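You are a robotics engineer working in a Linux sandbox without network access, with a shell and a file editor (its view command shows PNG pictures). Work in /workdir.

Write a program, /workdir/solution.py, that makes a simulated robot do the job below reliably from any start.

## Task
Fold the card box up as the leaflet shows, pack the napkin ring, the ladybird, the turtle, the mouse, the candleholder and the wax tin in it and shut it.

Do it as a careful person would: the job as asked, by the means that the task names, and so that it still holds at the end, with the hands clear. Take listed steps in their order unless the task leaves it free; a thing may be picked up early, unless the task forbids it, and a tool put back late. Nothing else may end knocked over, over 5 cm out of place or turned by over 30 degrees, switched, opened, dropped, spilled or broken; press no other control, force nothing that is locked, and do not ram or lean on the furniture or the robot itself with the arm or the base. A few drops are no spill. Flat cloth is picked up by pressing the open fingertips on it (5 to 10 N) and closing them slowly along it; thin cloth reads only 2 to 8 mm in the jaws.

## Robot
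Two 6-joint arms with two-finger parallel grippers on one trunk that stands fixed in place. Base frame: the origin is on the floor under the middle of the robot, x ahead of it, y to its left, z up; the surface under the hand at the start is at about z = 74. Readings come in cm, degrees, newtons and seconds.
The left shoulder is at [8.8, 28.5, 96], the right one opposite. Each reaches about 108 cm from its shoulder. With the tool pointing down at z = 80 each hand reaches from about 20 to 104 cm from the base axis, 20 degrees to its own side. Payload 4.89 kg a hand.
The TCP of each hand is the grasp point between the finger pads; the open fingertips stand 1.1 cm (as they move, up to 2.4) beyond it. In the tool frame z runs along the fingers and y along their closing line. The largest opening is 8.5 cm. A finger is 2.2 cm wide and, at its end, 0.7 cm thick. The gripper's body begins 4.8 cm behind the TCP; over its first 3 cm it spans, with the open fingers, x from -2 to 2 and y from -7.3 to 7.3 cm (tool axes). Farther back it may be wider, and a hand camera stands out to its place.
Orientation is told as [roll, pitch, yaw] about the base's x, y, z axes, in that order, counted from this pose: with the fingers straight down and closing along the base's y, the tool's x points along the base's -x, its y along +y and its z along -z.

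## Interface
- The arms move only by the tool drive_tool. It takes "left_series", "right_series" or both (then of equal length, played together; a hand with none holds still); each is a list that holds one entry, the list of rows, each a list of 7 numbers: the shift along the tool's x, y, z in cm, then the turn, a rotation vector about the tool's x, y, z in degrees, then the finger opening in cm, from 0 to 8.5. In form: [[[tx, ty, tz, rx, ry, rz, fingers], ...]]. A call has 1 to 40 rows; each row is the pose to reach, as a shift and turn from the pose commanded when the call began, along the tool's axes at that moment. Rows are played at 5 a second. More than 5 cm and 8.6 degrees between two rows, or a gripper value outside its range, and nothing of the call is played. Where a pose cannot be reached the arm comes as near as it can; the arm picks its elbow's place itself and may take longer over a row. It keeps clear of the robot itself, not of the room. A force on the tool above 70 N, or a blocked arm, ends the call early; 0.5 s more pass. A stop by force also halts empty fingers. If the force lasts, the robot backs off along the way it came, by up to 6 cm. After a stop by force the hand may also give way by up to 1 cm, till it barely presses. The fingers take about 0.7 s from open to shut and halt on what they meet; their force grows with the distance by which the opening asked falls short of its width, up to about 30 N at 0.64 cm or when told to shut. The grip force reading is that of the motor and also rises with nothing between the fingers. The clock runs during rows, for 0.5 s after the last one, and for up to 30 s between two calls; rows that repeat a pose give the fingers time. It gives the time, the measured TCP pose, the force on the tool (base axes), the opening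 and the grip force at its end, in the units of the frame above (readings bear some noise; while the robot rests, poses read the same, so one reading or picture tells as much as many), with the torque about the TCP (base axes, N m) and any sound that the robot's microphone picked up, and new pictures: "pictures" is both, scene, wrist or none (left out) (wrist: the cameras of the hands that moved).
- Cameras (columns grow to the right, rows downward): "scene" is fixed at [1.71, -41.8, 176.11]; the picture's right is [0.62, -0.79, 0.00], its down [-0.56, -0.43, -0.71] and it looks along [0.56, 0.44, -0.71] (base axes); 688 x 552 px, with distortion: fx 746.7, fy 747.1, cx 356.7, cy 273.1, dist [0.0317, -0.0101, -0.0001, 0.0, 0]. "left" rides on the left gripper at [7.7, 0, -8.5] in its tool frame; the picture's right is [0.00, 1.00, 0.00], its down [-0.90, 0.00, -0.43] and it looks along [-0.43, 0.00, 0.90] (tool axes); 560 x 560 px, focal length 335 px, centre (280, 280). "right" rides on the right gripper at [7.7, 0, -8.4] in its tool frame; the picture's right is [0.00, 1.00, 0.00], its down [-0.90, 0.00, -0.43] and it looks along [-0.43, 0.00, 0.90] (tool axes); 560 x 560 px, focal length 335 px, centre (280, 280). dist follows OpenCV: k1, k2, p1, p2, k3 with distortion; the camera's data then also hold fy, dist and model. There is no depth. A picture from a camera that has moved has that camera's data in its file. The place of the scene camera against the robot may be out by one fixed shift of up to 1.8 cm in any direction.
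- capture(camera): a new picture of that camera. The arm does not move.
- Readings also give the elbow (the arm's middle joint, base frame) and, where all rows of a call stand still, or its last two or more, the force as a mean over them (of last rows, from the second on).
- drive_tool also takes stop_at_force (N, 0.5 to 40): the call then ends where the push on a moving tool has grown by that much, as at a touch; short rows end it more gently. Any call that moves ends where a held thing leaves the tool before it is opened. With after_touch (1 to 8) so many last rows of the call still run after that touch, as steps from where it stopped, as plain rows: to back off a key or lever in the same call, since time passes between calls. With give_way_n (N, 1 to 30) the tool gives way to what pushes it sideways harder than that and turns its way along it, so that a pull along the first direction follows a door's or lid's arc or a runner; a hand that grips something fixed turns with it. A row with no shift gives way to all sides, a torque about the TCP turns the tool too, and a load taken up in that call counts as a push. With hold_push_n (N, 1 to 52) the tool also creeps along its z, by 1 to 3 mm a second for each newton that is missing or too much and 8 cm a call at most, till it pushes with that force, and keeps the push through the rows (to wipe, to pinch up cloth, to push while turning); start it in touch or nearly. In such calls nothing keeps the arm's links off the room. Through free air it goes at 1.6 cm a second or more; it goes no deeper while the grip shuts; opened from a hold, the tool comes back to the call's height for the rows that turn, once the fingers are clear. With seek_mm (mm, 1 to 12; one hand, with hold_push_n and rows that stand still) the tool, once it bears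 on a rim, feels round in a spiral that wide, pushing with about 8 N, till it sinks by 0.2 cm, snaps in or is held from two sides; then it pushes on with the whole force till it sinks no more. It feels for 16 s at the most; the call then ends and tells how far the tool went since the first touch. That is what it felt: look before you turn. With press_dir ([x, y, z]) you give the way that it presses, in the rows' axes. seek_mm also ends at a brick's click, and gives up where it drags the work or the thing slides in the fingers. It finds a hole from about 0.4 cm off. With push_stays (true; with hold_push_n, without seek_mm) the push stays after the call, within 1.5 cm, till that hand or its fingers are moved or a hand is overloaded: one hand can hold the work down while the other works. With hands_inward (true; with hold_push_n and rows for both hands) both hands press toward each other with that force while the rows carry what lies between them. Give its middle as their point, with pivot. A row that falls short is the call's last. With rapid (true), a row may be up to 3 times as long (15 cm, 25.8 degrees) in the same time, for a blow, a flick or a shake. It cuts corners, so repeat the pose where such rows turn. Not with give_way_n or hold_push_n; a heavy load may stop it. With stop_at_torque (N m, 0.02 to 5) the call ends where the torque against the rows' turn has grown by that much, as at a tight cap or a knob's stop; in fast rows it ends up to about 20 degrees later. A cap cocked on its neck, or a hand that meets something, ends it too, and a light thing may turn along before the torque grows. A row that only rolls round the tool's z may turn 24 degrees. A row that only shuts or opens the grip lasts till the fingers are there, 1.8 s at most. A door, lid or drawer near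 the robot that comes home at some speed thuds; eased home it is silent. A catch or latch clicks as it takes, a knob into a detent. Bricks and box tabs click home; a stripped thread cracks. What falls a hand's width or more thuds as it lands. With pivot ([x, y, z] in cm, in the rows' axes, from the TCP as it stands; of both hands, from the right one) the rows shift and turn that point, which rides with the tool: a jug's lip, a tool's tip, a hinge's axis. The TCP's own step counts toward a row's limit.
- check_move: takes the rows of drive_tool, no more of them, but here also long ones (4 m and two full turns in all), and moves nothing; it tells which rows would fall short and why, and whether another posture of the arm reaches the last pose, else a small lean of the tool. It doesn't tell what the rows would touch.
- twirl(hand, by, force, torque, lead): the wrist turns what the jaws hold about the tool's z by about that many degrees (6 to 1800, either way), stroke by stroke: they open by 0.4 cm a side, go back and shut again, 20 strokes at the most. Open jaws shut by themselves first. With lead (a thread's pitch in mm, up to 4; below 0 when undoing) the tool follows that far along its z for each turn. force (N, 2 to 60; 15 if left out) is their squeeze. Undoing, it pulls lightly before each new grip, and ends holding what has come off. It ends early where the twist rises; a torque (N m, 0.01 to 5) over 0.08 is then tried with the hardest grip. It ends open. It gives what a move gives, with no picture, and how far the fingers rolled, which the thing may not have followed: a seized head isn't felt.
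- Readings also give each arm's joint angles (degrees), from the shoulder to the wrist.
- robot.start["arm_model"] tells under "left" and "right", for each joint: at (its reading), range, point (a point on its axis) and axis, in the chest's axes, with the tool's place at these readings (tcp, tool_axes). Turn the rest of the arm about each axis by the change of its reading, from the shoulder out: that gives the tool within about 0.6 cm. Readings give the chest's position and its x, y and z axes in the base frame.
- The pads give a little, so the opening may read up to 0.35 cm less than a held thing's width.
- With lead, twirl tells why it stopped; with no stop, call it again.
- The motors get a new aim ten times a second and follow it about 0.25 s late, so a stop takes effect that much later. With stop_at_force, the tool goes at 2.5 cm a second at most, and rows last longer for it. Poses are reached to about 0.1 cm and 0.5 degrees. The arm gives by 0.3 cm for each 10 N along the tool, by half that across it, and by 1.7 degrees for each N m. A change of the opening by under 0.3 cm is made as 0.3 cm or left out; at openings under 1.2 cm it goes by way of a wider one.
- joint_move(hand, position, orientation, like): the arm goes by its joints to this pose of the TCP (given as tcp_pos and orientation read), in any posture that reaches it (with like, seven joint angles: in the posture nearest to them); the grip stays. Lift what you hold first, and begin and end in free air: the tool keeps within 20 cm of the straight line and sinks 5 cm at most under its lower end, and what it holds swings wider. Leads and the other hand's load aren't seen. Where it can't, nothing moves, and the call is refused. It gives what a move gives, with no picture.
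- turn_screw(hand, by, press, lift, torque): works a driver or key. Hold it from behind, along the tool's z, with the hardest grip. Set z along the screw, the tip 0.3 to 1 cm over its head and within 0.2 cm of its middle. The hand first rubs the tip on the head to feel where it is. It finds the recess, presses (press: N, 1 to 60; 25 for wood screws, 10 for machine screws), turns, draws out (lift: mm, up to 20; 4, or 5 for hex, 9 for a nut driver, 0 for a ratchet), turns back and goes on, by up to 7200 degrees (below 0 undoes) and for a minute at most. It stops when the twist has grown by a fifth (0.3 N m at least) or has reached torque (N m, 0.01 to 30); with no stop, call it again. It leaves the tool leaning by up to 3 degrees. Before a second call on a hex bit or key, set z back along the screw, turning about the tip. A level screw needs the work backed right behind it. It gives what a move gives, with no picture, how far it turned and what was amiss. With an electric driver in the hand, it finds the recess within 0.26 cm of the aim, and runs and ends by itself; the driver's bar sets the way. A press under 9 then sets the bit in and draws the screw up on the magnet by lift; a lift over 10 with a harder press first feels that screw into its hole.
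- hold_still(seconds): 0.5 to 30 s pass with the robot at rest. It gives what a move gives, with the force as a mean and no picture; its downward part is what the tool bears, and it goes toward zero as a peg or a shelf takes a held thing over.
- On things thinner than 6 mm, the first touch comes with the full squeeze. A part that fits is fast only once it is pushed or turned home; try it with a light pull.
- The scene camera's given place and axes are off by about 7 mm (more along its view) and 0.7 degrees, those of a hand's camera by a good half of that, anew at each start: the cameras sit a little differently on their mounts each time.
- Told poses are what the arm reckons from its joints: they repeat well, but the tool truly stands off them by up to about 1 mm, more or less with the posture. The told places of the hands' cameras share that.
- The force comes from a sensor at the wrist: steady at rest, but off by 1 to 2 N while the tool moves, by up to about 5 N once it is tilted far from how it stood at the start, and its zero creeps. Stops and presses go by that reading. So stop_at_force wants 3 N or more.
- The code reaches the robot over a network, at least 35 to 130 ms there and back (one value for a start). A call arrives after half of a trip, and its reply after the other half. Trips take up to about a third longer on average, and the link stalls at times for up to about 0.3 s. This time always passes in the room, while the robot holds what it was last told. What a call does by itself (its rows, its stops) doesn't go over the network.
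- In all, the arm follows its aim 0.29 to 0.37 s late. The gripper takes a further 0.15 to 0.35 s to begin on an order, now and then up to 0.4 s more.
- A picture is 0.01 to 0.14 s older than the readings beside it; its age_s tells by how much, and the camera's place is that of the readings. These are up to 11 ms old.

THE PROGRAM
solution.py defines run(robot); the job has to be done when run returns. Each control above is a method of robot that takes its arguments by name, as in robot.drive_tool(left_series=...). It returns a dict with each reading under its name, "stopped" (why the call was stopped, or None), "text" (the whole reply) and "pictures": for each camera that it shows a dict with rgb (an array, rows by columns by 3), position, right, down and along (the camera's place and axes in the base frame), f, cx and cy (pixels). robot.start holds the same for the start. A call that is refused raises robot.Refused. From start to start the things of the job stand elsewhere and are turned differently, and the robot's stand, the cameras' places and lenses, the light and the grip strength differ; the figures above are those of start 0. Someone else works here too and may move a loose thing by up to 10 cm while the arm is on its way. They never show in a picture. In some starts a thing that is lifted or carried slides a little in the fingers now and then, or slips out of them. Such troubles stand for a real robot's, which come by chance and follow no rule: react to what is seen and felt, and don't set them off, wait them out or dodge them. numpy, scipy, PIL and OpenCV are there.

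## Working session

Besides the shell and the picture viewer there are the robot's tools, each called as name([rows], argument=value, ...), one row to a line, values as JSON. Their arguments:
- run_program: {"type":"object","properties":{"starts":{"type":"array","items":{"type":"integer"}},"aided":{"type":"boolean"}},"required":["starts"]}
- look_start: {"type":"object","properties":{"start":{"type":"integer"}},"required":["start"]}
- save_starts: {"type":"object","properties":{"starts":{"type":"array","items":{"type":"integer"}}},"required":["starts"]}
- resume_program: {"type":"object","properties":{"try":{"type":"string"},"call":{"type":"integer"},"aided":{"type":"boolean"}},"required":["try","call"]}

Start 0 reads:
time: 0.0
left_tcp_pos: [63.22, 40.23, 100.56]
left_orientation: [0.0, 0.0, 0.0]
left_force: [0.0, 0.0, 0.0]
left_torque: [0.0, 0.0, 0.0]
left_width: 8.53
left_grip_force: 0.0
left_joint angles: [-11.8, 11.7, 0.0, 97.5, 109.2, 90.0, -11.8]
left_elbow: [14.6, 43.09, 137.6]
right_tcp_pos: [61.36, -27.36, 103.31]
right_orientation: [0.0, 0.0, 0.0]
right_force: [0.0, 0.0, 0.0]
right_torque: [0.0, 0.0, 0.0]
right_width: 8.53
right_grip_force: 0.2
right_joint angles: [1.3, 10.7, 0.0, 94.5, 105.2, 90.0, 1.3]
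right_elbow: [13.79, -41.1, 137.79]
chest position: [-0.0, -0.0, 96.01]
chest axes: [[1.0, -0.0004, 0.0], [0.0004, 1.0, 0.0], [0.0, 0.0, 1.0]]
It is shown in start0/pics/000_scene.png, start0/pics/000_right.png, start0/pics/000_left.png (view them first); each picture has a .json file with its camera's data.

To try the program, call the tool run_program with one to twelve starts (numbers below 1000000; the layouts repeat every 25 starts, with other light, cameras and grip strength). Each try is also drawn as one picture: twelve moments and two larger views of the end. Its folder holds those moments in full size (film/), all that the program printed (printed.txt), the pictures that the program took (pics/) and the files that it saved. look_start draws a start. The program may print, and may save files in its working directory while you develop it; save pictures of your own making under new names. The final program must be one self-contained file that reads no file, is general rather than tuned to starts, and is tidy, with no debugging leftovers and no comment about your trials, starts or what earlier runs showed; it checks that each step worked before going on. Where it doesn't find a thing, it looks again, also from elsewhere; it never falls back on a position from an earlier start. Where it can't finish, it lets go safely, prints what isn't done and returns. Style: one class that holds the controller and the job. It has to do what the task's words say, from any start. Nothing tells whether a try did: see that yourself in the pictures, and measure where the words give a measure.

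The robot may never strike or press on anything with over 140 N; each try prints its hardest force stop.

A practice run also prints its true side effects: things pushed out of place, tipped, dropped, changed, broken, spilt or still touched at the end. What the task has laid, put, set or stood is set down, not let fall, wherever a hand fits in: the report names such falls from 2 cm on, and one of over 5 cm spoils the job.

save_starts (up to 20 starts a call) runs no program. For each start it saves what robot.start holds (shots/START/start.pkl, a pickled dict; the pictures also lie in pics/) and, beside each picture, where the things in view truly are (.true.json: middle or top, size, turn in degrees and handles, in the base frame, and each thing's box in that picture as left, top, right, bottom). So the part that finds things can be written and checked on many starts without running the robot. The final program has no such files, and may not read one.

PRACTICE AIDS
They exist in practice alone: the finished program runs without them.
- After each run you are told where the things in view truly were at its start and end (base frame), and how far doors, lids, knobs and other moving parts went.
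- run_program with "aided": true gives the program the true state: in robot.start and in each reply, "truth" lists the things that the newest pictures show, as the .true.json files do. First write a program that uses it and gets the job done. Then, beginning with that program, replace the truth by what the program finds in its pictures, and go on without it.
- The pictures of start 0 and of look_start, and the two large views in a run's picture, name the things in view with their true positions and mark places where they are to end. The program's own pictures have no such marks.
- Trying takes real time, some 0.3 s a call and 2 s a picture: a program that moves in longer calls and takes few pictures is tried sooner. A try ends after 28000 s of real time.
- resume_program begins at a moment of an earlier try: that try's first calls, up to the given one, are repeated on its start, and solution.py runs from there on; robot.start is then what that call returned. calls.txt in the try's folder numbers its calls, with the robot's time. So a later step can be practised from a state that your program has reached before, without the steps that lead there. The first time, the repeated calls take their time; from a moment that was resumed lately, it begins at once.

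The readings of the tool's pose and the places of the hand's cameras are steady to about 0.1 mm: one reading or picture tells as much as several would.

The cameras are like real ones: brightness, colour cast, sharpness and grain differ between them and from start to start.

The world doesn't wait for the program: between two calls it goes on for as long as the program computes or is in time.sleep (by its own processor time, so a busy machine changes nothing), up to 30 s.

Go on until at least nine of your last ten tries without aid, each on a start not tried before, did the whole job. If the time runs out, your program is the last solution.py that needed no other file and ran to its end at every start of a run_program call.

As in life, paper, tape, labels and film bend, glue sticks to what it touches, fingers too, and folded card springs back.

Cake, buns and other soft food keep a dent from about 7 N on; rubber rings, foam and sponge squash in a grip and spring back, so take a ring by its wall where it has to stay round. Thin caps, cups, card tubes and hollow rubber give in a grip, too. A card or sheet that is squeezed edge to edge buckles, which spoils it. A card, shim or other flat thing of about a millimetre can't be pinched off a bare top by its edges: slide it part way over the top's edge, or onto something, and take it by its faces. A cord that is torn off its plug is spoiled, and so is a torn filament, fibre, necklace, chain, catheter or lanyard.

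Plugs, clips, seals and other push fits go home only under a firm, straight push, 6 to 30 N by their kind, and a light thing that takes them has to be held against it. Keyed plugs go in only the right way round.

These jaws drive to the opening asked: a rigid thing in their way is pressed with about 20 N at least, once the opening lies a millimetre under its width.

```bash
cd /workdir && ls -laR . | head -50 && nproc && free -g && python3 -c "import cv2, scipy, numpy; print(cv2.__version__, scipy.__version__, numpy.__version__)"; cat start0/pics/*.json
```

```text
.:
total 16
drwxr-xr-x  4 agent agent 4096 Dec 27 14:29 .
drwxr-xr-x 22 root  root  4096 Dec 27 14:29 ..
drwxr-xr-x  2 agent agent 4096 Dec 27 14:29 pics
drwxr-xr-x  3 agent agent 4096 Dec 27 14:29 start0

./pics:
total 8
drwxr-xr-x 2 agent agent 4096 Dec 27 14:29 .
drwxr-xr-x 4 agent agent 4096 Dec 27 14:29 ..

./start0:
total 12
drwxr-xr-x 3 agent agent 4096 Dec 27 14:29 .
drwxr-xr-x 4 agent agent 4096 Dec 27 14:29 ..
drwxr-xr-x 2 agent agent 4096 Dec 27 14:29 pics

./start0/pics:
total 1352
drwxr-xr-x 2 agent agent   4096 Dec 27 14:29 .
drwxr-xr-x 3 agent agent   4096 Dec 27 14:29 ..
-rw-r--r-- 1 agent agent    191 Jan  1  1970 000_left.json
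-rw-r--r-- 1 agent agent 329244 Jan  1  1970 000_left.png
-rw-r--r-- 1 agent agent    196 Jan  1  1970 000_right.json
-rw-r--r-- 1 agent agent 438383 Jan  1  1970 000_right.png
-rw-r--r-- 1 agent agent    271 Jan  1  1970 000_scene.json
-rw-r--r-- 1 agent agent 586088 Jan  1  1970 000_scene.png
2
               total        used        free      shared  buff/cache   available
Mem:               3           0           3           0           0           3
Swap:              0           0           0
4.12.0 1.16.1 2.3.5
{"position": [55.48, 40.15, 108.92], "right": [-0.0014, 1.0, -0.0006], "down": [0.9027, 0.0016, 0.4304], "along": [0.4304, 0.0, -0.9027], "f": 335.0, "cx": 280.0, "cy": 280.0, "age_s": 0.032}{"position": [53.68, -27.41, 111.85], "right": [-0.0007, 1.0, -0.0019], "down": [0.9026, 0.0014, 0.4305], "along": [0.4305, -0.0014, -0.9026], "f": 335.0, "cx": 280.0, "cy": 280.0, "age_s": 0.033}{"position": [1.71, -41.8, 176.11], "right": [0.6152, -0.7884, 0.0], "down": [-0.5561, -0.4339, -0.7089], "along": [0.5589, 0.4361, -0.7054], "f": 746.7, "cx": 356.7, "cy": 273.1, "fy": 747.1, "dist": [0.0317, -0.0101, -0.0001, 0.0, 0], "model": "radial", "age_s": 0.065}
```

View /workdir/start0/pics/000_scene.png

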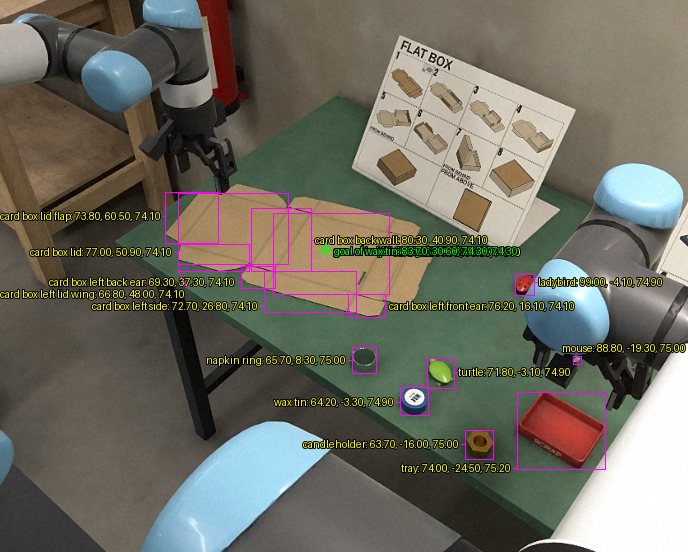

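View /workdir/start0/pics/000_right.png

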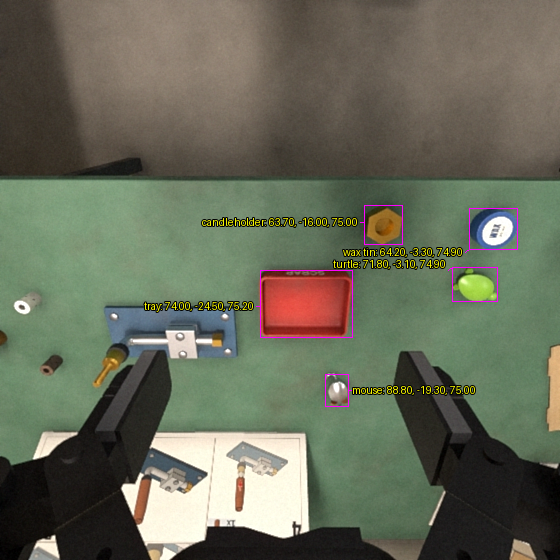

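View /workdir/start0/pics/000_left.png

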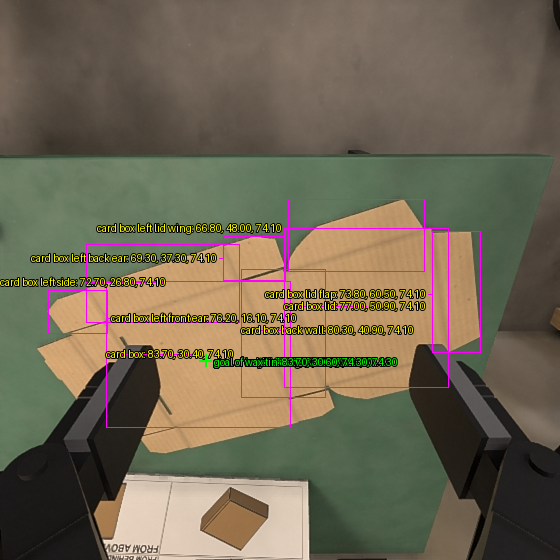

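save_starts(starts=[0,1,2,3,4,5,6,7,8,9,10,11,12,13,14,15,16,17,18,19])

```text
shots/0: start.pkl, pics/000_scene.true.json, pics/000_right.true.json, pics/000_left.true.json
shots/1: start.pkl, pics/000_scene.true.json, pics/000_right.true.json, pics/000_left.true.json
shots/2: start.pkl, pics/000_scene.true.json, pics/000_right.true.json, pics/000_left.true.json
shots/3: start.pkl, pics/000_scene.true.json, pics/000_right.true.json, pics/000_left.true.json
shots/4: start.pkl, pics/000_scene.true.json, pics/000_right.true.json, pics/000_left.true.json
shots/5: start.pkl, pics/000_scene.true.json, pics/000_right.true.json, pics/000_left.true.json
shots/6: start.pkl, pics/000_scene.true.json, pics/000_right.true.json, pics/000_left.true.json
shots/7: start.pkl, pics/000_scene.true.json, pics/000_right.true.json, pics/000_left.true.json
shots/8: start.pkl, pics/000_scene.true.json, pics/000_right.true.json, pics/000_left.true.json
shots/9: start.pkl, pics/000_scene.true.json, pics/000_right.true.json, pics/000_left.true.json
shots/10: start.pkl, pics/000_scene.true.json, pics/000_right.true.json, pics/000_left.true.json
shots/11: start.pkl, pics/000_scene.true.json, pics/000_right.true.json, pics/000_left.true.json
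shots/12: start.pkl, pics/000_scene.true.json, pics/000_right.true.json, pics/000_left.true.json
shots/13: start.pkl, pics/000_scene.true.json, pics/000_right.true.json, pics/000_left.true.json
shots/14: start.pkl, pics/000_scene.true.json, pics/000_right.true.json, pics/000_left.true.json
shots/15: start.pkl, pics/000_scene.true.json, pics/000_right.true.json, pics/000_left.true.json
shots/16: start.pkl, pics/000_scene.true.json, pics/000_right.true.json, pics/000_left.true.json
shots/17: start.pkl, pics/000_scene.true.json, pics/000_right.true.json, pics/000_left.true.json
shots/18: start.pkl, pics/000_scene.true.json, pics/000_right.true.json, pics/000_left.true.json
shots/19: start.pkl, pics/000_scene.true.json, pics/000_right.true.json, pics/000_left.true.json
```

look_start(start=1)

```text
time: 0.0
left_tcp_pos: [63.7, 16.62, 101.02]
left_orientation: [0.1, -0.1, 0.0]
left_force: [0.0, 0.0, 0.0]
left_torque: [0.0, 0.0, 0.0]
left_width: 8.53
left_grip_force: 0.0
left_joint angles: [11.5, 19.2, 0.0, 87.0, 106.2, 90.1, 11.5]
left_elbow: [19.52, 38.49, 136.12]
right_tcp_pos: [58.02, -43.56, 102.26]
right_orientation: [-0.1, 0.0, 0.0]
right_force: [0.0, 0.0, 0.0]
right_torque: [0.0, 0.0, 0.0]
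right_width: 8.53
right_grip_force: 0.1
right_joint angles: [-16.6, 4.0, 0.0, 103.8, 107.8, 90.1, -16.6]
right_elbow: [9.01, -42.2, 138.4]
chest position: [0.02, 0.01, 96.0]
chest axes: [[1.0, 0.0, 0.0], [0.0, 1.0, 0.0], [0.0, 0.0, 1.0]]
pictures: runs/002_start1/pics/000_scene.png, runs/002_start1/pics/000_right.png, runs/002_start1/pics/000_left.png
```

```bash
cd /workdir && ls shots/0 shots/0/pics; cat shots/0/pics/000_scene.true.json; echo; cat shots/0/pics/000_left.true.json; echo; python3 -c "
import pickle
s=pickle.load(open('shots/0/start.pkl','rb'))
for k,v in s.items():
    if k=='pictures':
        for c,p in v.items(): print(c,{a:(b if a!='rgb' else b.shape) for a,b in p.items()})
    else: print(k,':',v)
"
```

```text
shots/0:
pics
start.pkl

shots/0/pics:
000_left.json
000_left.png
000_left.true.json
000_right.json
000_right.png
000_right.true.json
000_scene.json
000_scene.png
000_scene.true.json
{"time_s": 0.0, "things": [{"name": "card box", "centre": [83.7, 30.4, 74.1], "size": [18.3, 17.3, 0.3], "yaw": 18.0, "tilt": 0, "foot_top_z": [74.0, 74.3], "box": [273, 213, 389, 294]}, {"name": "napkin ring", "centre": [65.7, 8.3, 75.0], "size": [4.0, 4.2, 2.0], "yaw": 157.0, "tilt": 0, "foot_top_z": [74.0, 76.0], "box": [352, 347, 376, 373]}, {"name": "card box inside", "top": [83.7, 30.6, 74.3], "size": [15.6, 13.6], "yaw": 18.0}, {"name": "ladybird", "centre": [99.0, -4.1, 74.9], "size": [5.3, 3.0, 1.9], "yaw": 5.0, "tilt": 0, "foot_top_z": [74.0, 75.9], "box": [515, 274, 534, 295]}, {"name": "turtle", "centre": [71.8, -3.1, 74.9], "size": [5.7, 3.3, 1.9], "yaw": 63.0, "tilt": 0, "foot_top_z": [74.0, 75.9], "box": [427, 358, 454, 388]}, {"name": "mouse", "centre": [88.8, -19.3, 75.0], "size": [5.8, 3.1, 2.1], "yaw": -171.0, "tilt": 0, "foot_top_z": [74.0, 76.1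], "box": [573, 356, 581, 364]}, {"name": "candleholder", "centre": [63.7, -16.0, 75.0], "size": [3.6, 4.2, 2.0], "yaw": -150.0, "tilt": 0, "foot_top_z": [74.0, 76.0], "box": [465, 430, 493, 459]}, {"name": "wax tin", "centre": [64.2, -3.3, 74.9], "size": [4.4, 4.4, 1.9], "yaw": 175.0, "tilt": 0, "foot_top_z": [74.0, 75.9], "box": [400, 387, 428, 415]}, {"name": "card box left back ear", "centre": [69.3, 37.3, 74.1], "handles": [[69.6, 39.5, 74.1]], "moves": "turns", "axis": [0.95, 0.31, 0.0], "pivot": [70.1, 34.7, 74.1], "now": 0.0, "shut_open": [90.0, 0.0], "box": [241, 266, 275, 288]}, {"name": "card box left lid wing", "centre": [66.8, 48.0, 74.1], "handles": [[65.2, 48.6, 74.1]], "moves": "turns", "axis": [-0.31, 0.95, 0.0], "pivot": [68.7, 48.3, 74.1], "now": 0.0, "shut_open": [90.0, 0.0], "box": [178, 244, 249, 271]}, {"name": "card box left side", "centre": [72.7, 26.8, 74.1], "moves": "turns", "axis": [-0.31, 0.95, 0.0], "pivot": [75.0, 27.5, 74.1], "now": 0.0, "shut_open": [90.0, 0.0], "box": [264, 271, 356, 312]}, {"name": "card box back wall", "centre": [80.3, 40.9, 74.1], "moves": "turns", "axis": [0.95, 0.31, 0.0], "pivot": [81.0, 38.6, 74.1], "now": -0.0, "shut_open": [90.0, 0.0], "box": [251, 208, 311, 271]}, {"name": "tray", "centre": [74.0, -24.5, 75.2], "size": [11.0, 8.5, 2.4], "yaw": -90.0, "tilt": 0, "foot_top_z": [74.0, 76.4], "box": [517, 392, 605, 469]}, {"name": "card box lid", "centre": [77.0, 50.9, 74.1], "moves": "turns", "axis": [0.95, 0.31, 0.0], "pivot": [79.5, 43.2, 74.1], "now": 0.0, "shut_open": [90.0, 0.0], "box": [178, 193, 288, 264]}, {"name": "card box lid flap", "centre": [73.8, 60.5, 74.1], "handles": [[73.5, 61.7, 74.1]], "moves": "turns", "axis": [0.95, 0.31, 0.0], "pivot": [74.5, 58.7, 74.1], "now": 0.0, "shut_open": [90.0, 0.0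], "box": [165, 192, 218, 243]}, {"name": "card box left front ear", "centre": [76.2, 16.1, 74.1], "handles": [[77.9, 14.3, 74.1]], "moves": "turns", "axis": [-0.95, -0.31, 0.0], "pivot": [75.2, 18.9, 74.1], "now": -0.0, "shut_open": [90.0, 0.0], "box": [348, 294, 385, 317]}]}
{"time_s": 0.0, "things": [{"name": "card box", "centre": [83.7, 30.4, 74.1], "size": [18.3, 17.3, 0.3], "yaw": 18.0, "tilt": 0, "foot_top_z": [74.0, 74.3], "box": [106, 281, 290, 427]}, {"name": "napkin ring", "centre": [65.7, 8.3, 75.0], "size": [4.0, 4.2, 2.0], "yaw": 157.0, "tilt": 0, "foot_top_z": [74.0, 76.0]}, {"name": "card box inside", "top": [83.7, 30.6, 74.3], "size": [15.6, 13.6], "yaw": 18.0}, {"name": "ladybird", "centre": [99.0, -4.1, 74.9], "size": [5.3, 3.0, 1.9], "yaw": 5.0, "tilt": 0, "foot_top_z": [74.0, 75.9]}, {"name": "turtle", "centre": [71.8, -3.1, 74.9], "size": [5.7, 3.3, 1.9], "yaw": 63.0, "tilt": 0, "foot_top_z": [74.0, 75.9]}, {"name": "mouse", "centre": [88.8, -19.3, 75.0], "size": [5.8, 3.1, 2.1], "yaw": -171.0, "tilt": 0, "foot_top_z": [74.0, 76.1]}, {"name": "candleholder", "centre": [63.7, -16.0, 75.0], "size": [3.6, 4.2, 2.0], "yaw": -150.0, "tilt": 0, "foot_top_z": [74.0, 76.0]}, {"name": "wax tin", "centre": [64.2, -3.3, 74.9], "size": [4.4, 4.4, 1.9], "yaw": 175.0, "tilt": 0, "foot_top_z": [74.0, 75.9]}, {"name": "card box left back ear", "centre": [69.3, 37.3, 74.1], "handles": [[69.6, 39.5, 74.1]], "moves": "turns", "axis": [0.95, 0.31, 0.0], "pivot": [70.1, 34.7, 74.1], "now": 0.0, "shut_open": [90.0, 0.0], "box": [223, 236, 285, 280]}, {"name": "card box left lid wing", "centre": [66.8, 48.0, 74.1], "handles": [[65.2, 48.6, 74.1]], "moves": "turns", "axis": [-0.31, 0.95, 0.0], "pivot": [68.7, 48.3, 74.1], "now": 0.0, "shut_open": [90.0, 0.0], "box": [288,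 199, 424, 271]}, {"name": "card box left side", "centre": [72.7, 26.8, 74.1], "moves": "turns", "axis": [-0.31, 0.95, 0.0], "pivot": [75.0, 27.5, 74.1], "now": 0.0, "shut_open": [90.0, 0.0], "box": [86, 244, 239, 322]}, {"name": "card box back wall", "centre": [80.3, 40.9, 74.1], "moves": "turns", "axis": [0.95, 0.31, 0.0], "pivot": [81.0, 38.6, 74.1], "now": -0.0, "shut_open": [90.0, 0.0], "box": [241, 269, 325, 397]}, {"name": "tray", "centre": [74.0, -24.5, 75.2], "size": [11.0, 8.5, 2.4], "yaw": -90.0, "tilt": 0, "foot_top_z": [74.0, 76.4]}, {"name": "card box lid", "centre": [77.0, 50.9, 74.1], "moves": "turns", "axis": [0.95, 0.31, 0.0], "pivot": [79.5, 43.2, 74.1], "now": 0.0, "shut_open": [90.0, 0.0], "box": [284, 228, 448, 387]}, {"name": "card box lid flap", "centre": [73.8, 60.5, 74.1], "handles": [[73.5, 61.7, 74.1]], "moves": "turns", "axis": [0.95, 0.31, 0.0], "pivot": [74.5, 58.7, 74.1], "now": 0.0, "shut_open": [90.0, 0.0], "box": [432, 231, 480, 352]}, {"name": "card box left front ear", "centre": [76.2, 16.1, 74.1], "handles": [[77.9, 14.3, 74.1]], "moves": "turns", "axis": [-0.95, -0.31, 0.0], "pivot": [75.2, 18.9, 74.1], "now": -0.0, "shut_open": [90.0, 0.0], "box": [48, 290, 107, 333]}]}
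stopped : None
text : time: 0.0
left_tcp_pos: [63.22, 40.23, 100.56]
left_orientation: [0.0, 0.0, 0.0]
left_force: [0.0, 0.0, 0.0]
left_torque: [0.0, 0.0, 0.0]
left_width: 8.53
left_grip_force: 0.0
left_joint angles: [-11.8, 11.7, 0.0, 97.5, 109.2, 90.0, -11.8]
left_elbow: [14.6, 43.09, 137.6]
right_tcp_pos: [61.36, -27.36, 103.31]
right_orientation: [0.0, 0.0, 0.0]
right_force: [0.0, 0.0, 0.0]
right_torque: [0.0, 0.0, 0.0]
right_width: 8.53
right_grip_force: 0.2
right_joint angles: [1.3, 10.7, 0.0, 94.5, 105.2, 90.0, 1.3]
right_elbow: [13.79, -41.1, 137.79]
chest position: [-0.0, -0.0, 96.01]
chest axes: [[1.0, -0.0004, 0.0], [0.0004, 1.0, 0.0], [0.0, 0.0, 1.0]]
time : 0.0
left_tcp_pos : [63.22, 40.23, 100.56]
left_orientation : [0.0, 0.0, 0.0]
left_force : [0.0, 0.0, 0.0]
left_torque : [0.0, 0.0, 0.0]
left_width : 8.53
left_grip_force : 0.0
left_joint angles : [-11.8, 11.7, 0.0, 97.5, 109.2, 90.0, -11.8]
left_elbow : [14.6, 43.09, 137.6]
right_tcp_pos : [61.36, -27.36, 103.31]
right_orientation : [0.0, 0.0, 0.0]
right_force : [0.0, 0.0, 0.0]
right_torque : [0.0, 0.0, 0.0]
right_width : 8.53
right_grip_force : 0.2
right_joint angles : [1.3, 10.7, 0.0, 94.5, 105.2, 90.0, 1.3]
right_elbow : [13.79, -41.1, 137.79]
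chest position : [-0.0, -0.0, 96.01]
chest axes : [[1.0, -0.0004, 0.0], [0.0004, 1.0, 0.0], [0.0, 0.0, 1.0]]
scene {'position': array([  1.71, -41.8 , 176.11]), 'right': array([ 0.6152, -0.7884,  0.    ]), 'down': array([-0.5561, -0.4339, -0.7089]), 'along': array([ 0.5589,  0.4361, -0.7054]), 'f': 746.7, 'cx': 356.7, 'cy': 273.1, 'fy': 747.1, 'dist': array([ 0.0317, -0.0101, -0.0001,  0.    ,  0.    ]), 'model': 'radial', 'age_s': 0.065, 'rgb': (552, 688, 3)}
right {'position': array([ 53.68, -27.41, 111.85]), 'right': array([-7.0e-04,  1.0e+00, -1.9e-03]), 'down': array([0.9026, 0.0014, 0.4305]), 'along': array([ 0.4305, -0.0014, -0.9026]), 'f': 335.0, 'cx': 280.0, 'cy': 280.0, 'age_s': 0.033, 'rgb': (560, 560, 3)}
left {'position': array([ 55.48,  40.15, 108.92]), 'right': array([-1.4e-03,  1.0e+00, -6.0e-04]), 'down': array([0.9027, 0.0016, 0.4304]), 'along': array([ 0.4304,  0.    , -0.9027]), 'f': 335.0, 'cx': 280.0, 'cy': 280.0, 'age_s': 0.032, 'rgb': (560, 560, 3)}
arm_model : {'left': {'at': [-11.78, 11.68, 0.0, 97.47, 109.16, 90.01, -11.77], 'range': [[-170.0, 170.0], [-95.0, 112.0], [0.0, 0.0], [2.0, 164.0], [-66.0, 273.0], [-170.0, 170.0], [-175.0, 175.0]], 'point': [[6.0, 42.0, 0.0], [8.82, 28.49, 0.0], [8.82, 28.49, 0.0], [14.57, 43.07, 41.62], [50.82, 50.63, 28.76], [53.41, 38.2, 28.76], [63.2, 40.24, 18.76]], 'axis': [[0.0, 0.0, -1.0], [-0.2041, 0.9789, 0.0], [0.0, 0.0, 0.0], [-0.2041, 0.9789, 0.0], [0.2041, -0.9789, 0.0], [0.9789, 0.2041, 0.0001], [0.0, -0.0002, 1.0]], 'slides': [False, False, False, False, False, False, False], 'tcp': [63.2, 40.24, 4.55], 'tool_axes': [[-1.0, -0.0001, 0.0], [-0.0001, 1.0, 0.0002], [0.0, 0.0002, -1.0]]}, 'right': {'at': [1.32, 10.66, 0.0, 94.5, 105.16, 90.04, 1.33], 'range': [[-170.0, 170.0], [-95.0, 112.0], [0.0, 0.0],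 [2.0, 164.0], [-66.0, 273.0], [-170.0, 170.0], [-175.0, 175.0]], 'point': [[6.0, -42.0, 0.0], [5.68, -28.2, 0.0], [5.68, -28.2, 0.0], [13.85, -41.12, 41.77], [51.67, -40.25, 31.51], [51.38, -27.55, 31.51], [61.38, -27.33, 21.51]], 'axis': [[0.0, 0.0, 1.0], [-0.023, 0.9997, 0.0], [0.0, 0.0, 0.0], [-0.023, 0.9997, 0.0], [0.023, -0.9997, 0.0], [-0.9997, -0.023, 0.0], [0.0, -0.0008, -1.0]], 'slides': [False, False, False, False, False, False, False], 'tcp': [61.38, -27.34, 7.31], 'tool_axes': [[-1.0, 0.0003, 0.0], [0.0003, 1.0, -0.0008], [0.0, -0.0008, -1.0]]}}
```

save_starts(starts=[20,21,22,23,24])

```text
shots/20: start.pkl, pics/000_scene.true.json, pics/000_right.true.json, pics/000_left.true.json
shots/21: start.pkl, pics/000_scene.true.json, pics/000_right.true.json, pics/000_left.true.json
shots/22: start.pkl, pics/000_scene.true.json, pics/000_right.true.json, pics/000_left.true.json
shots/23: start.pkl, pics/000_scene.true.json, pics/000_right.true.json, pics/000_left.true.json
shots/24: start.pkl, pics/000_scene.true.json, pics/000_right.true.json, pics/000_left.true.json
```

```bash
cd /workdir && mkdir -p v && cat > mont.py <<'E'
import sys,cv2,numpy as np
def mont(files,cols,scale,out,labels=None):
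    ims=[cv2.imread(f) if isinstance(f,str) else f for f in files]
    ims=[cv2.resize(i,None,fx=scale,fy=scale,interpolation=cv2.INTER_AREA if scale<1 else cv2.INTER_CUBIC) for i in ims]
    h=max(i.shape[0] for i in ims);w=max(i.shape[1] for i in ims)
    rows=(len(ims)+cols-1)//cols
    M=np.zeros((rows*h,cols*w,3),np.uint8)
    for k,i in enumerate(ims):
        r,c=divmod(k,cols);M[r*h:r*h+i.shape[0],c*w:c*w+i.shape[1]]=i
        cv2.putText(M,str(labels[k] if labels else k),(c*w+5,r*h+18),0,0.6,(0,255,255),2)
    cv2.imwrite(out,M)
if __name__=='__main__':
    mont(sys.argv[4:],int(sys.argv[2]),float(sys.argv[3]),sys.argv[1],[f.split('/')[-1][:-4] for f in sys.argv[4:]])
E
python3 -c "
from mont import mont
mont([f'shots/{i}/pics/000_scene.png' for i in range(12)],4,0.7,'v/m1.png')
mont([f'shots/{i}/pics/000_scene.png' for i in range(12,25)],4,0.7,'v/m2.png',list(range(12,25)))
import json
for i in range(25):
    t={}
    for c in ['scene','left','right']:
        for x in json.load(open(f'shots/{i}/pics/000_{c}.true.json'))['things']: t[x['name']]=x
    b=t['card box']; ins=t['card box inside']
    print(i,b['centre'],b['size'],b['yaw'],ins['size'],[ (n,t[n]['centre'][:2]) for n in t if 'card' not in n])
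"
```

```text
0 [83.7, 30.4, 74.1] [18.3, 17.3, 0.3] 18.0 [15.6, 13.6] [('napkin ring', [65.7, 8.3]), ('ladybird', [99.0, -4.1]), ('turtle', [71.8, -3.1]), ('mouse', [88.8, -19.3]), ('candleholder', [63.7, -16.0]), ('wax tin', [64.2, -3.3]), ('tray', [74.0, -24.5])]
1 [79.7, 4.7, 74.1] [18.3, 17.3, 0.3] -25.0 [15.6, 13.6] [('napkin ring', [79.5, -23.4]), ('ladybird', [65.8, -19.0]), ('turtle', [88.8, -23.0]), ('mouse', [61.5, -25.9]), ('candleholder', [82.1, -33.8]), ('wax tin', [72.1, -34.3]), ('tray', [74.0, -44.5])]
2 [80.5, 22.3, 74.1] [18.3, 17.3, 0.3] 0.0 [15.6, 13.6] [('napkin ring', [62.5, -16.6]), ('ladybird', [86.3, -20.9]), ('turtle', [94.6, -19.6]), ('mouse', [88.0, -6.6]), ('candleholder', [98.0, -5.0]), ('wax tin', [78.8, -4.2]), ('tray', [74.0, -29.5])]
3 [75.4, 12.0, 74.1] [18.3, 17.3, 0.3] -6.0 [15.6, 13.6] [('napkin ring', [67.6, -29.0]), ('ladybird', [64.8, -10.8]), ('turtle', [84.8, -27.3]), ('mouse', [85.8, -11.8]), ('candleholder', [74.7, -22.2]), ('wax tin', [73.8, -13.3])]
4 [78.3, 2.2, 74.1] [18.3, 17.3, 0.3] 27.0 [15.6, 13.6] [('napkin ring', [84.6, -28.7]), ('ladybird', [63.5, -27.0]), ('turtle', [64.9, -19.4]), ('mouse', [98.0, -22.0]), ('candleholder', [72.7, -27.4]), ('wax tin', [85.6, -40.0])]
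5 [80.0, 23.5, 74.1] [18.3, 17.3, 0.3] -12.0 [15.6, 13.6] [('napkin ring', [93.0, -9.9]), ('ladybird', [89.5, -1.9]), ('turtle', [96.9, 0.9]), ('mouse', [65.2, -7.9]), ('candleholder', [75.8, -8.8]), ('wax tin', [84.1, -13.9]), ('tray', [74.0, -24.5])]
6 [76.0, 8.3, 74.1] [18.3, 17.3, 0.3] -33.0 [15.6, 13.6] [('napkin ring', [86.5, -30.4]), ('ladybird', [73.4, -29.0]), ('turtle', [79.3, -16.9]), ('mouse', [66.9, -19.3]), ('wax tin', [97.0, -23.5]), ('tray', [74.0, -44.5])]
7 [80.9, 9.5, 74.1] [18.3, 17.3, 0.3] -1.0 [15.6, 13.6] [('napkin ring', [73.3, -15.4]), ('ladybird', [64.4, -9.2]), ('turtle', [96.8, -20.7]), ('mouse', [96.3, -9.6]), ('candleholder', [85.3, -22.2]), ('wax tin', [68.7, -28.6]), ('tray', [74.0, -39.5])]
8 [76.4, 15.9, 74.1] [18.3, 17.3, 0.3] 13.0 [15.6, 13.6] [('napkin ring', [65.4, -31.5]), ('ladybird', [78.7, -12.3]), ('turtle', [83.0, -20.5]), ('mouse', [89.1, -10.5]), ('candleholder', [65.9, -18.9]), ('wax tin', [92.6, -23.2])]
9 [81.4, 22.5, 74.1] [18.3, 17.3, 0.3] 49.0 [15.6, 13.6] [('napkin ring', [64.3, 0.4]), ('ladybird', [68.8, -18.0]), ('turtle', [85.3, -19.6]), ('mouse', [89.0, -10.5]), ('candleholder', [95.8, -4.1]), ('wax tin', [86.6, -28.7]), ('tray', [74.0, -34.5])]
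10 [81.3, 6.1, 74.1] [18.3, 17.3, 0.3] 14.0 [15.6, 13.6] [('napkin ring', [64.3, -28.9]), ('ladybird', [84.4, -34.8]), ('turtle', [94.4, -24.5]), ('mouse', [79.6, -22.3]), ('candleholder', [67.6, -19.7]), ('wax tin', [76.3, -33.6]), ('tray', [74.0, -44.5])]
11 [79.3, 1.1, 74.1] [18.3, 17.3, 0.3] -15.0 [15.6, 13.6] [('napkin ring', [90.7, -37.4]), ('ladybird', [102.0, -22.2]), ('turtle', [99.5, -31.0]), ('mouse', [77.9, -33.5]), ('candleholder', [93.0, -21.1]), ('wax tin', [84.0, -23.2]), ('tray', [79.0, -44.5])]
12 [80.4, 9.1, 74.1] [18.3, 17.3, 0.3] -1.0 [15.6, 13.6] [('napkin ring', [84.5, -16.5]), ('ladybird', [82.9, -24.9]), ('turtle', [103.0, -0.8]), ('mouse', [92.3, -23.2]), ('candleholder', [74.4, -24.2]), ('wax tin', [110.3, -23.8]), ('tray', [84.0, -39.5])]
13 [79.5, 12.1, 74.1] [18.3, 17.3, 0.3] 6.0 [15.6, 13.6] [('napkin ring', [82.4, -25.4]), ('ladybird', [70.7, -15.5]), ('turtle', [86.5, -18.6]), ('mouse', [100.5, -25.3]), ('candleholder', [87.4, -12.7]), ('wax tin', [94.9, -16.5]), ('tray', [74.0, -39.5])]
14 [79.3, 12.4, 74.1] [18.3, 17.3, 0.3] -6.0 [15.6, 13.6] [('napkin ring', [81.1, -16.4]), ('ladybird', [78.0, -25.3]), ('turtle', [87.9, -33.6]), ('mouse', [99.0, -27.5]), ('candleholder', [66.6, -10.0]), ('wax tin', [88.4, -13.3]), ('tray', [74.0, -39.5])]
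15 [79.8, 25.3, 74.1] [18.3, 17.3, 0.3] 13.0 [15.6, 13.6] [('napkin ring', [66.6, -11.0]), ('ladybird', [90.8, -7.4]), ('turtle', [95.8, 4.9]), ('mouse', [81.8, -3.4]), ('candleholder', [85.4, -18.9]), ('wax tin', [70.5, -1.3]), ('tray', [74.0, -24.5])]
16 [84.3, 24.1, 74.1] [18.3, 17.3, 0.3] 34.0 [15.6, 13.6] [('napkin ring', [96.8, -8.6]), ('ladybird', [74.3, -11.5]), ('turtle', [67.4, 9.5]), ('mouse', [85.4, -8.7]), ('candleholder', [75.2, 6.0]), ('wax tin', [74.5, -4.0]), ('tray', [74.0, -24.5])]
17 [78.7, 22.2, 74.1] [18.3, 17.3, 0.3] 28.0 [15.6, 13.6] [('napkin ring', [99.8, -23.6]), ('ladybird', [82.9, -13.4]), ('turtle', [89.9, -1.2]), ('mouse', [70.2, -10.1]), ('candleholder', [96.9, -5.7]), ('wax tin', [81.0, -6.8])]
18 [78.0, 4.9, 74.1] [18.3, 17.3, 0.3] -18.0 [15.6, 13.6] [('napkin ring', [69.8, -18.2]), ('ladybird', [71.9, -29.7]), ('turtle', [96.4, -3.9]), ('mouse', [94.5, -14.1]), ('candleholder', [79.4, -23.4]), ('wax tin', [87.4, -28.1]), ('tray', [79.0, -39.5])]
19 [80.5, 17.2, 74.1] [18.3, 17.3, 0.3] -4.0 [15.6, 13.6] [('napkin ring', [68.4, -23.8]), ('ladybird', [64.4, 2.4]), ('turtle', [81.3, -16.7]), ('mouse', [102.1, -18.1]), ('candleholder', [70.5, -13.5]), ('wax tin', [66.5, -5.3]), ('tray', [74.0, -34.5])]
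20 [74.0, 5.6, 74.1] [18.3, 17.3, 0.3] 22.0 [15.6, 13.6] [('napkin ring', [96.1, -22.6]), ('ladybird', [79.4, -26.1]), ('turtle', [65.2, -41.8]), ('mouse', [83.2, -18.0]), ('candleholder', [100.0, -30.9]), ('wax tin', [68.0, -20.2]), ('tray', [74.0, -44.5])]
21 [79.5, 23.3, 74.1] [18.3, 17.3, 0.3] -7.0 [15.6, 13.6] [('napkin ring', [85.6, -1.4]), ('ladybird', [69.7, -1.5]), ('turtle', [60.5, -25.0]), ('mouse', [81.3, -11.9]), ('candleholder', [88.1, -24.8]), ('wax tin', [68.0, -10.5]), ('tray', [74.0, -34.5])]
22 [83.1, 11.3, 74.1] [18.3, 17.3, 0.3] 4.0 [15.6, 13.6] [('napkin ring', [64.6, -3.1]), ('ladybird', [89.0, -23.8]), ('turtle', [68.5, -23.0]), ('mouse', [78.2, -19.6]), ('candleholder', [78.7, -11.9]), ('wax tin', [66.7, -16.9]), ('tray', [74.0, -34.5])]
23 [80.8, 12.1, 74.1] [18.3, 17.3, 0.3] -2.0 [15.6, 13.6] [('napkin ring', [79.5, -14.7]), ('ladybird', [64.5, -21.3]), ('turtle', [96.9, -27.5]), ('mouse', [66.9, -9.9]), ('candleholder', [84.7, -30.0]), ('wax tin', [78.3, -21.8]), ('tray', [74.0, -39.5])]
24 [80.1, 13.8, 74.1] [18.3, 17.3, 0.3] 8.0 [15.6, 13.6] [('napkin ring', [103.4, -27.0]), ('ladybird', [93.7, -13.6]), ('turtle', [86.2, -25.2]), ('mouse', [82.8, -16.2]), ('candleholder', [71.5, -14.3]), ('wax tin', [73.0, -26.2]), ('tray', [79.0, -39.5])]
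```

View /workdir/v/m1.png

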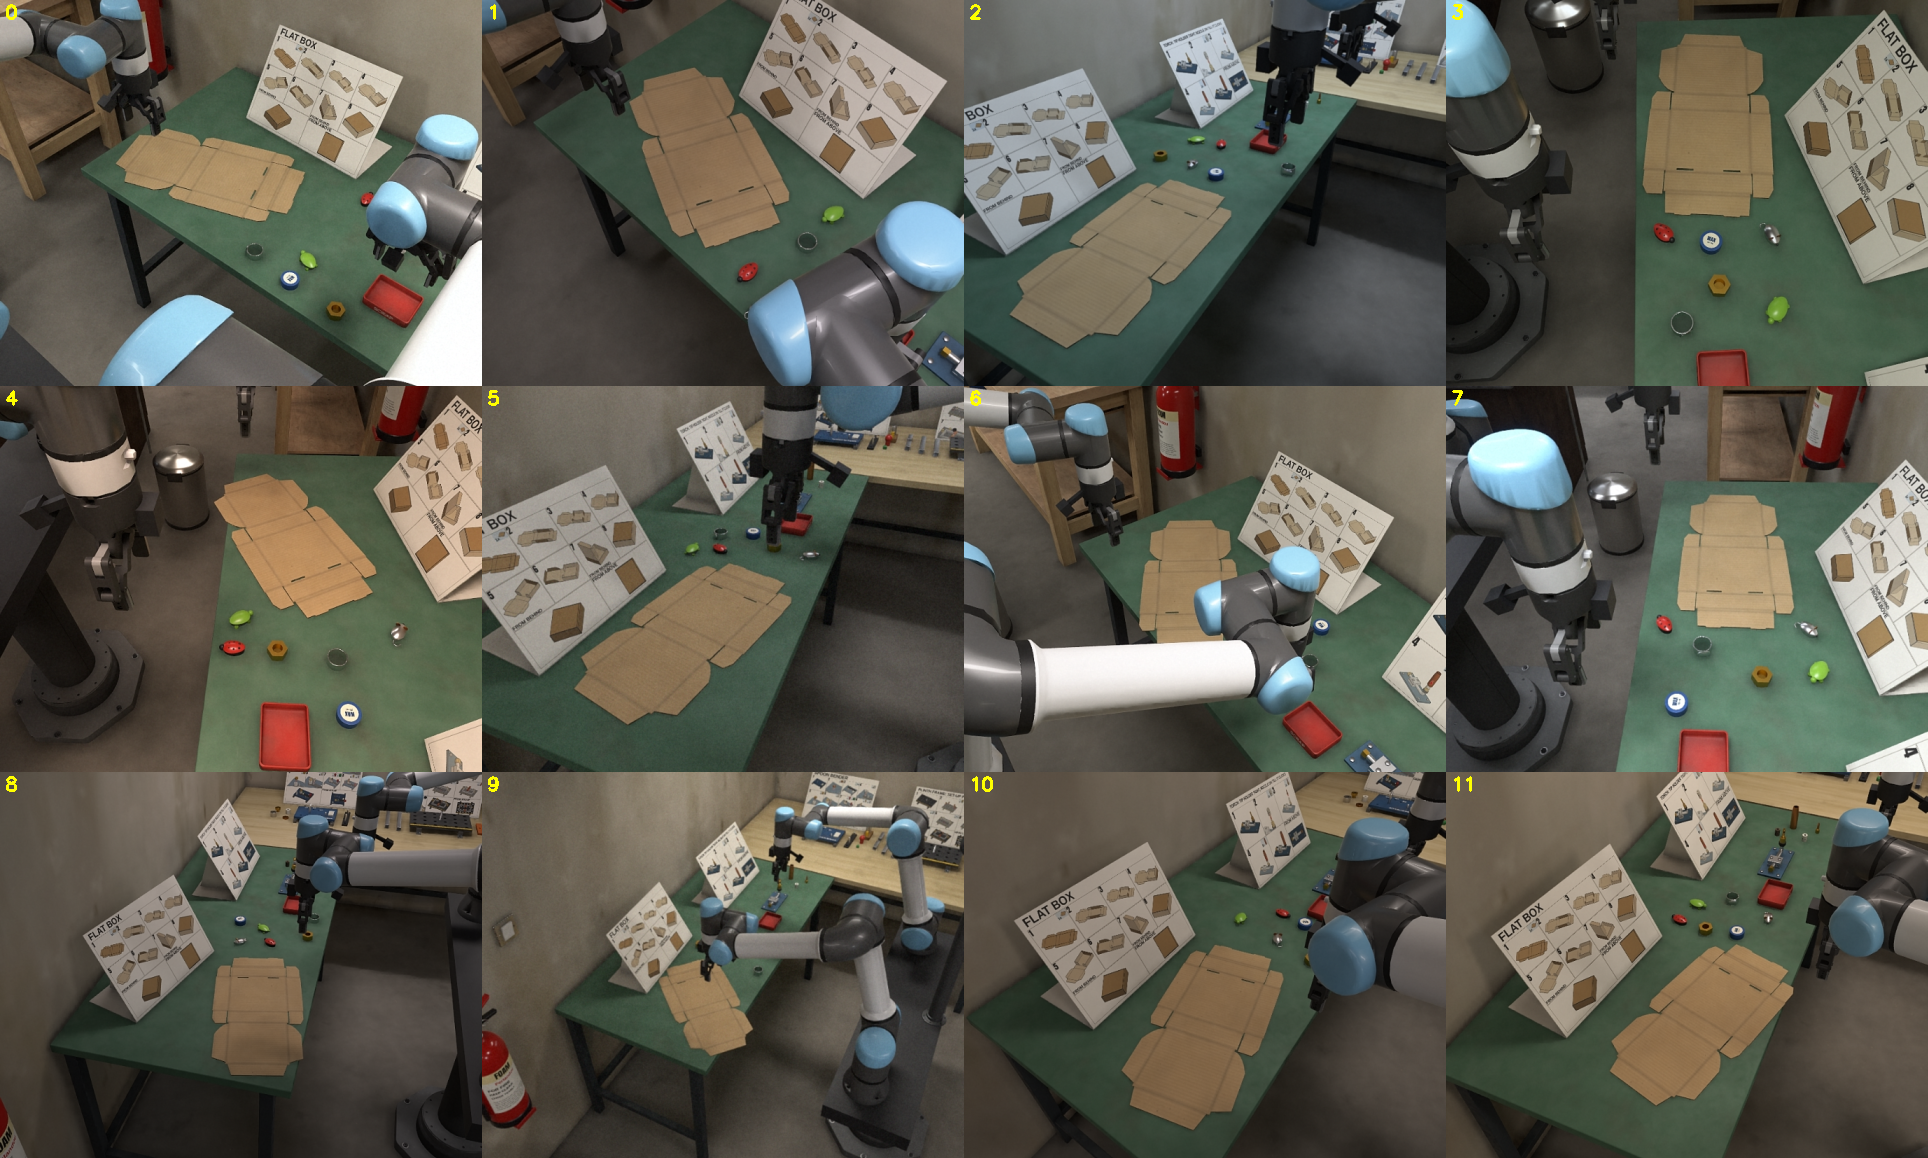

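View /workdir/v/m2.png

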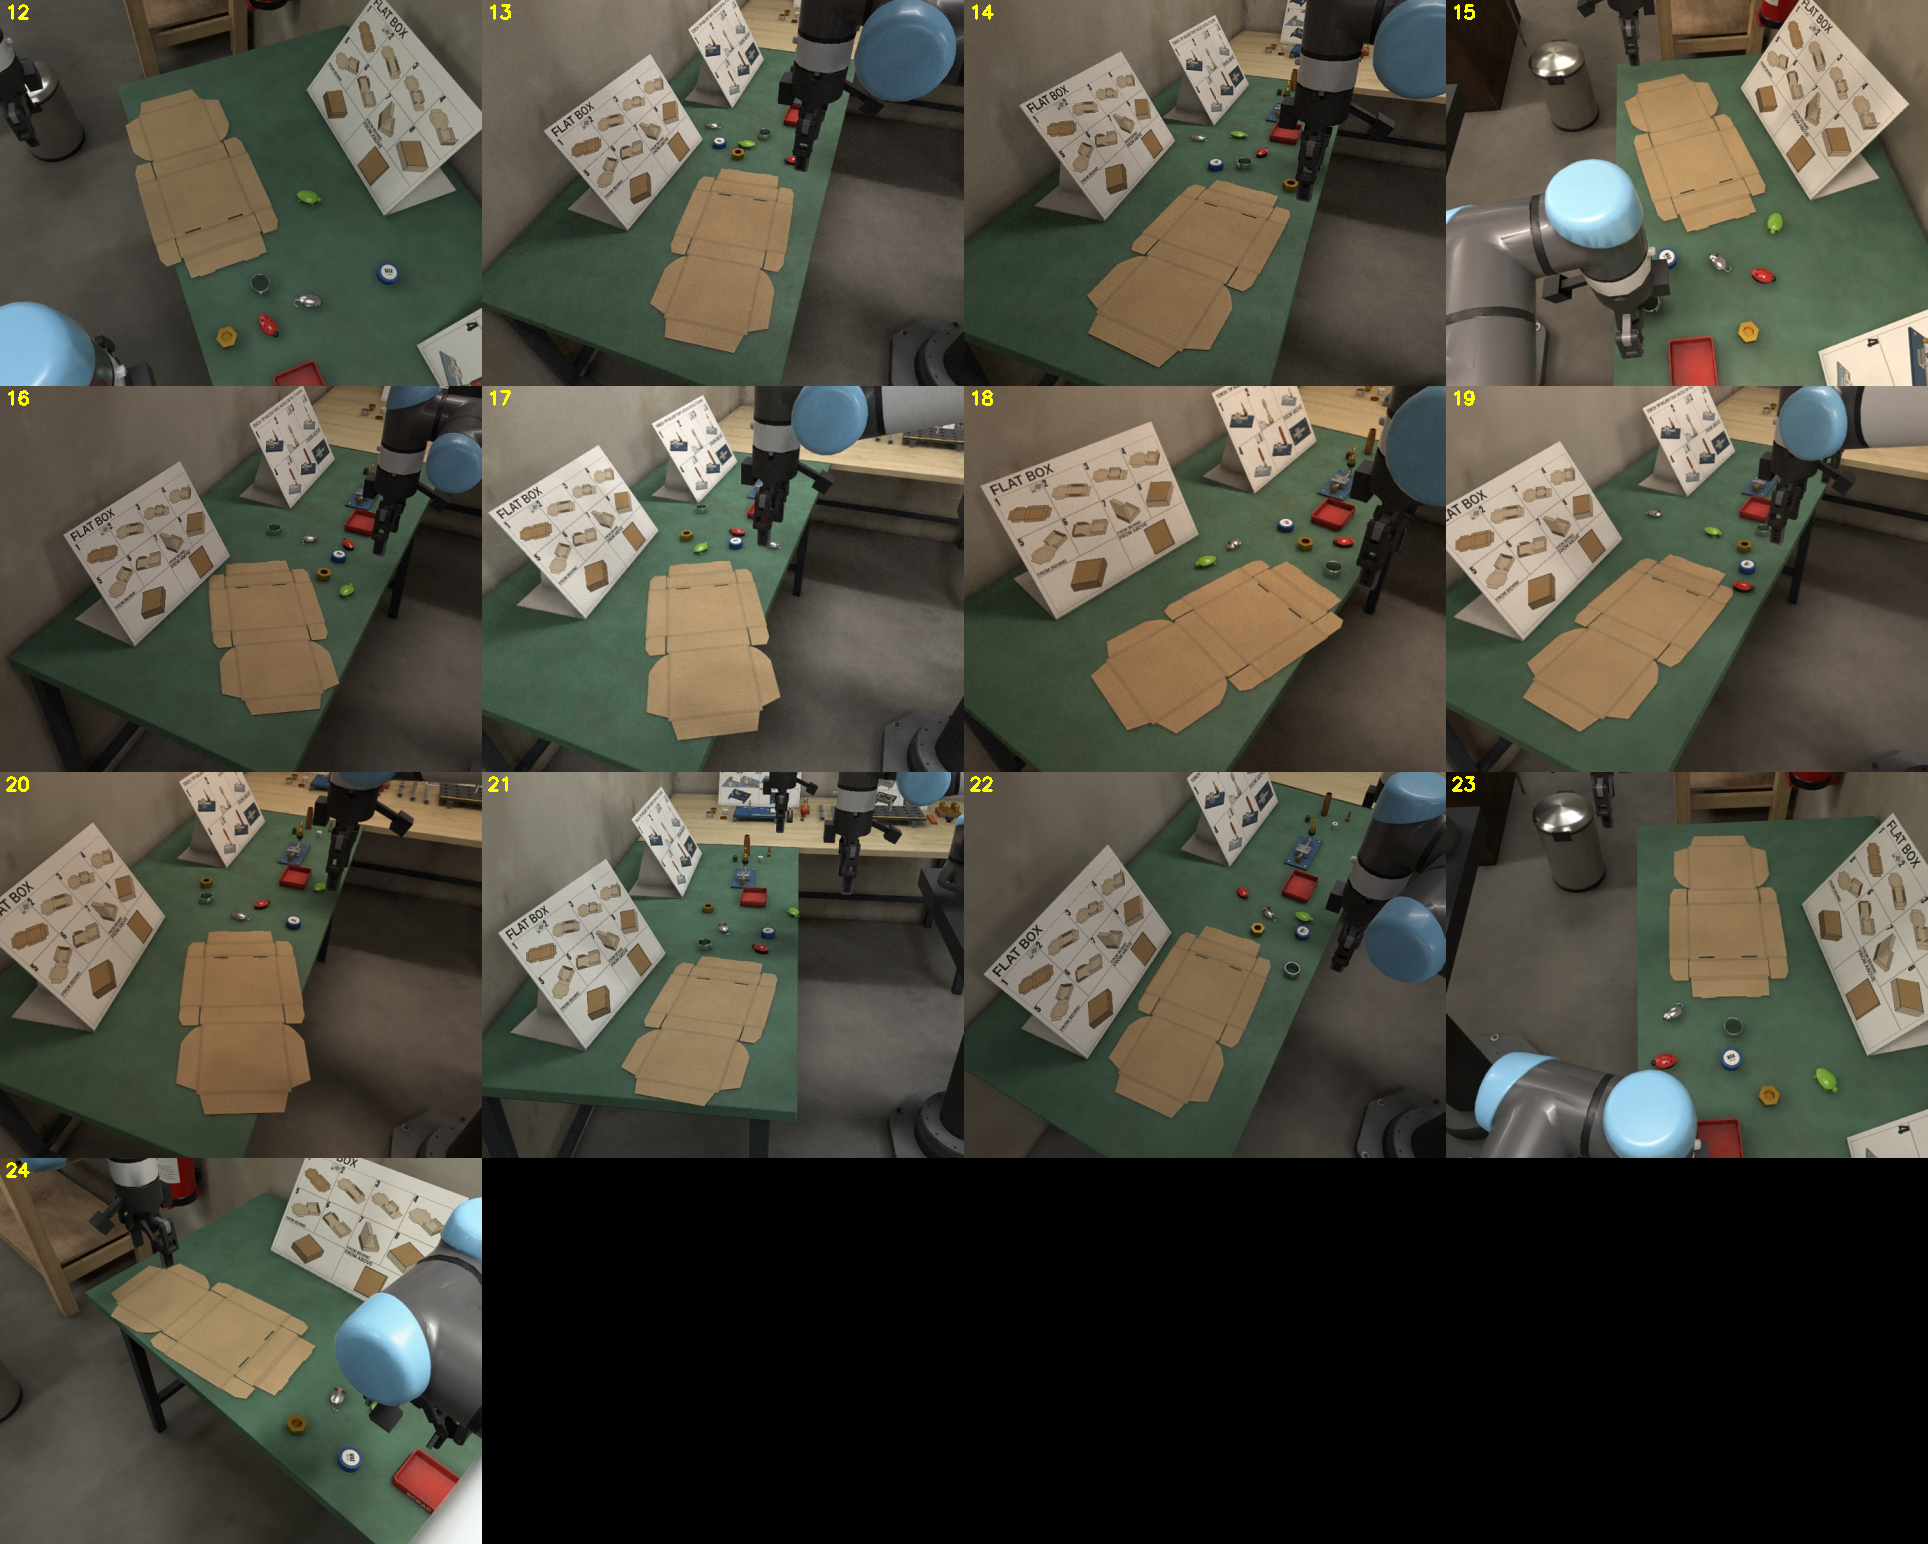

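```bash
cd /workdir && cat > base.py <<'E'
import numpy as np, cv2, pickle
from scipy.spatial.transform import Rotation as Rot
R0=np.diag([-1.,1.,-1.])
def rpy(r,p,y): return Rot.from_euler('xyz',[r,p,y],degrees=True).as_matrix()@R0
class Ctl:
    def __init__(s,robot):
        s.robot=robot; s.last=robot.start
        s.cmd={h:(np.array(s.last[h+'_tcp_pos'],float),rpy(*s.last[h+'_orientation'])) for h in('left','right')}
        s.grip={h:min(8.5,s.last[h+'_width']) for h in('left','right')}
    def go(s,h,p,R=None,g=None,pics='none',step=4.0,**kw):
        p0,Rc=s.cmd[h]; p=np.array(p,float)
        if R is None: R=Rc
        if g is None: g=s.grip[h]
        rv=Rot.from_matrix(Rc.T@R).as_rotvec(degrees=True); d=Rc.T@(p-p0)
        n=int(max(1,np.ceil(np.linalg.norm(d)/step),np.ceil(np.linalg.norm(rv)/8)))
        rows=[[*(d*k/n),*(rv*k/n),g] for k in range(1,n+1)]
        r=s.robot.drive_tool(**{h+'_series':[rows]},pictures=pics,**kw)
        s.cmd[h]=(p,R); s.grip[h]=g; s.last=r
        return r
E
cat base.py > solution.py; cat >> solution.py <<'E'
def run(robot):
    c=Ctl(robot)
    for t in robot.start['truth']: print(t)
    r=c.go('left',[75,30,105],rpy(0,-25,0),pics='wrist'); print(r['text'])
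    r=c.go('left',[88,30,103],rpy(0,-25,0),pics='wrist')
    for y in (40,30,20):
        r=c.go('left',[98,y,100],rpy(0,-25,0),pics='wrist')
    print(r.keys())
    r=c.go('left',[80,30,100],rpy(0,25,18),pics='wrist')
    r=c.go('left',[80,30,90],rpy(0,25,18),pics='wrist')
    r=c.go('left',[83,18,86],rpy(0,25,18),pics='wrist')
    r=c.go('left',[73,50,90],rpy(0,25,18),pics='wrist')
    for t in r['truth']: print(t)
E
```

```text
(no output)
```

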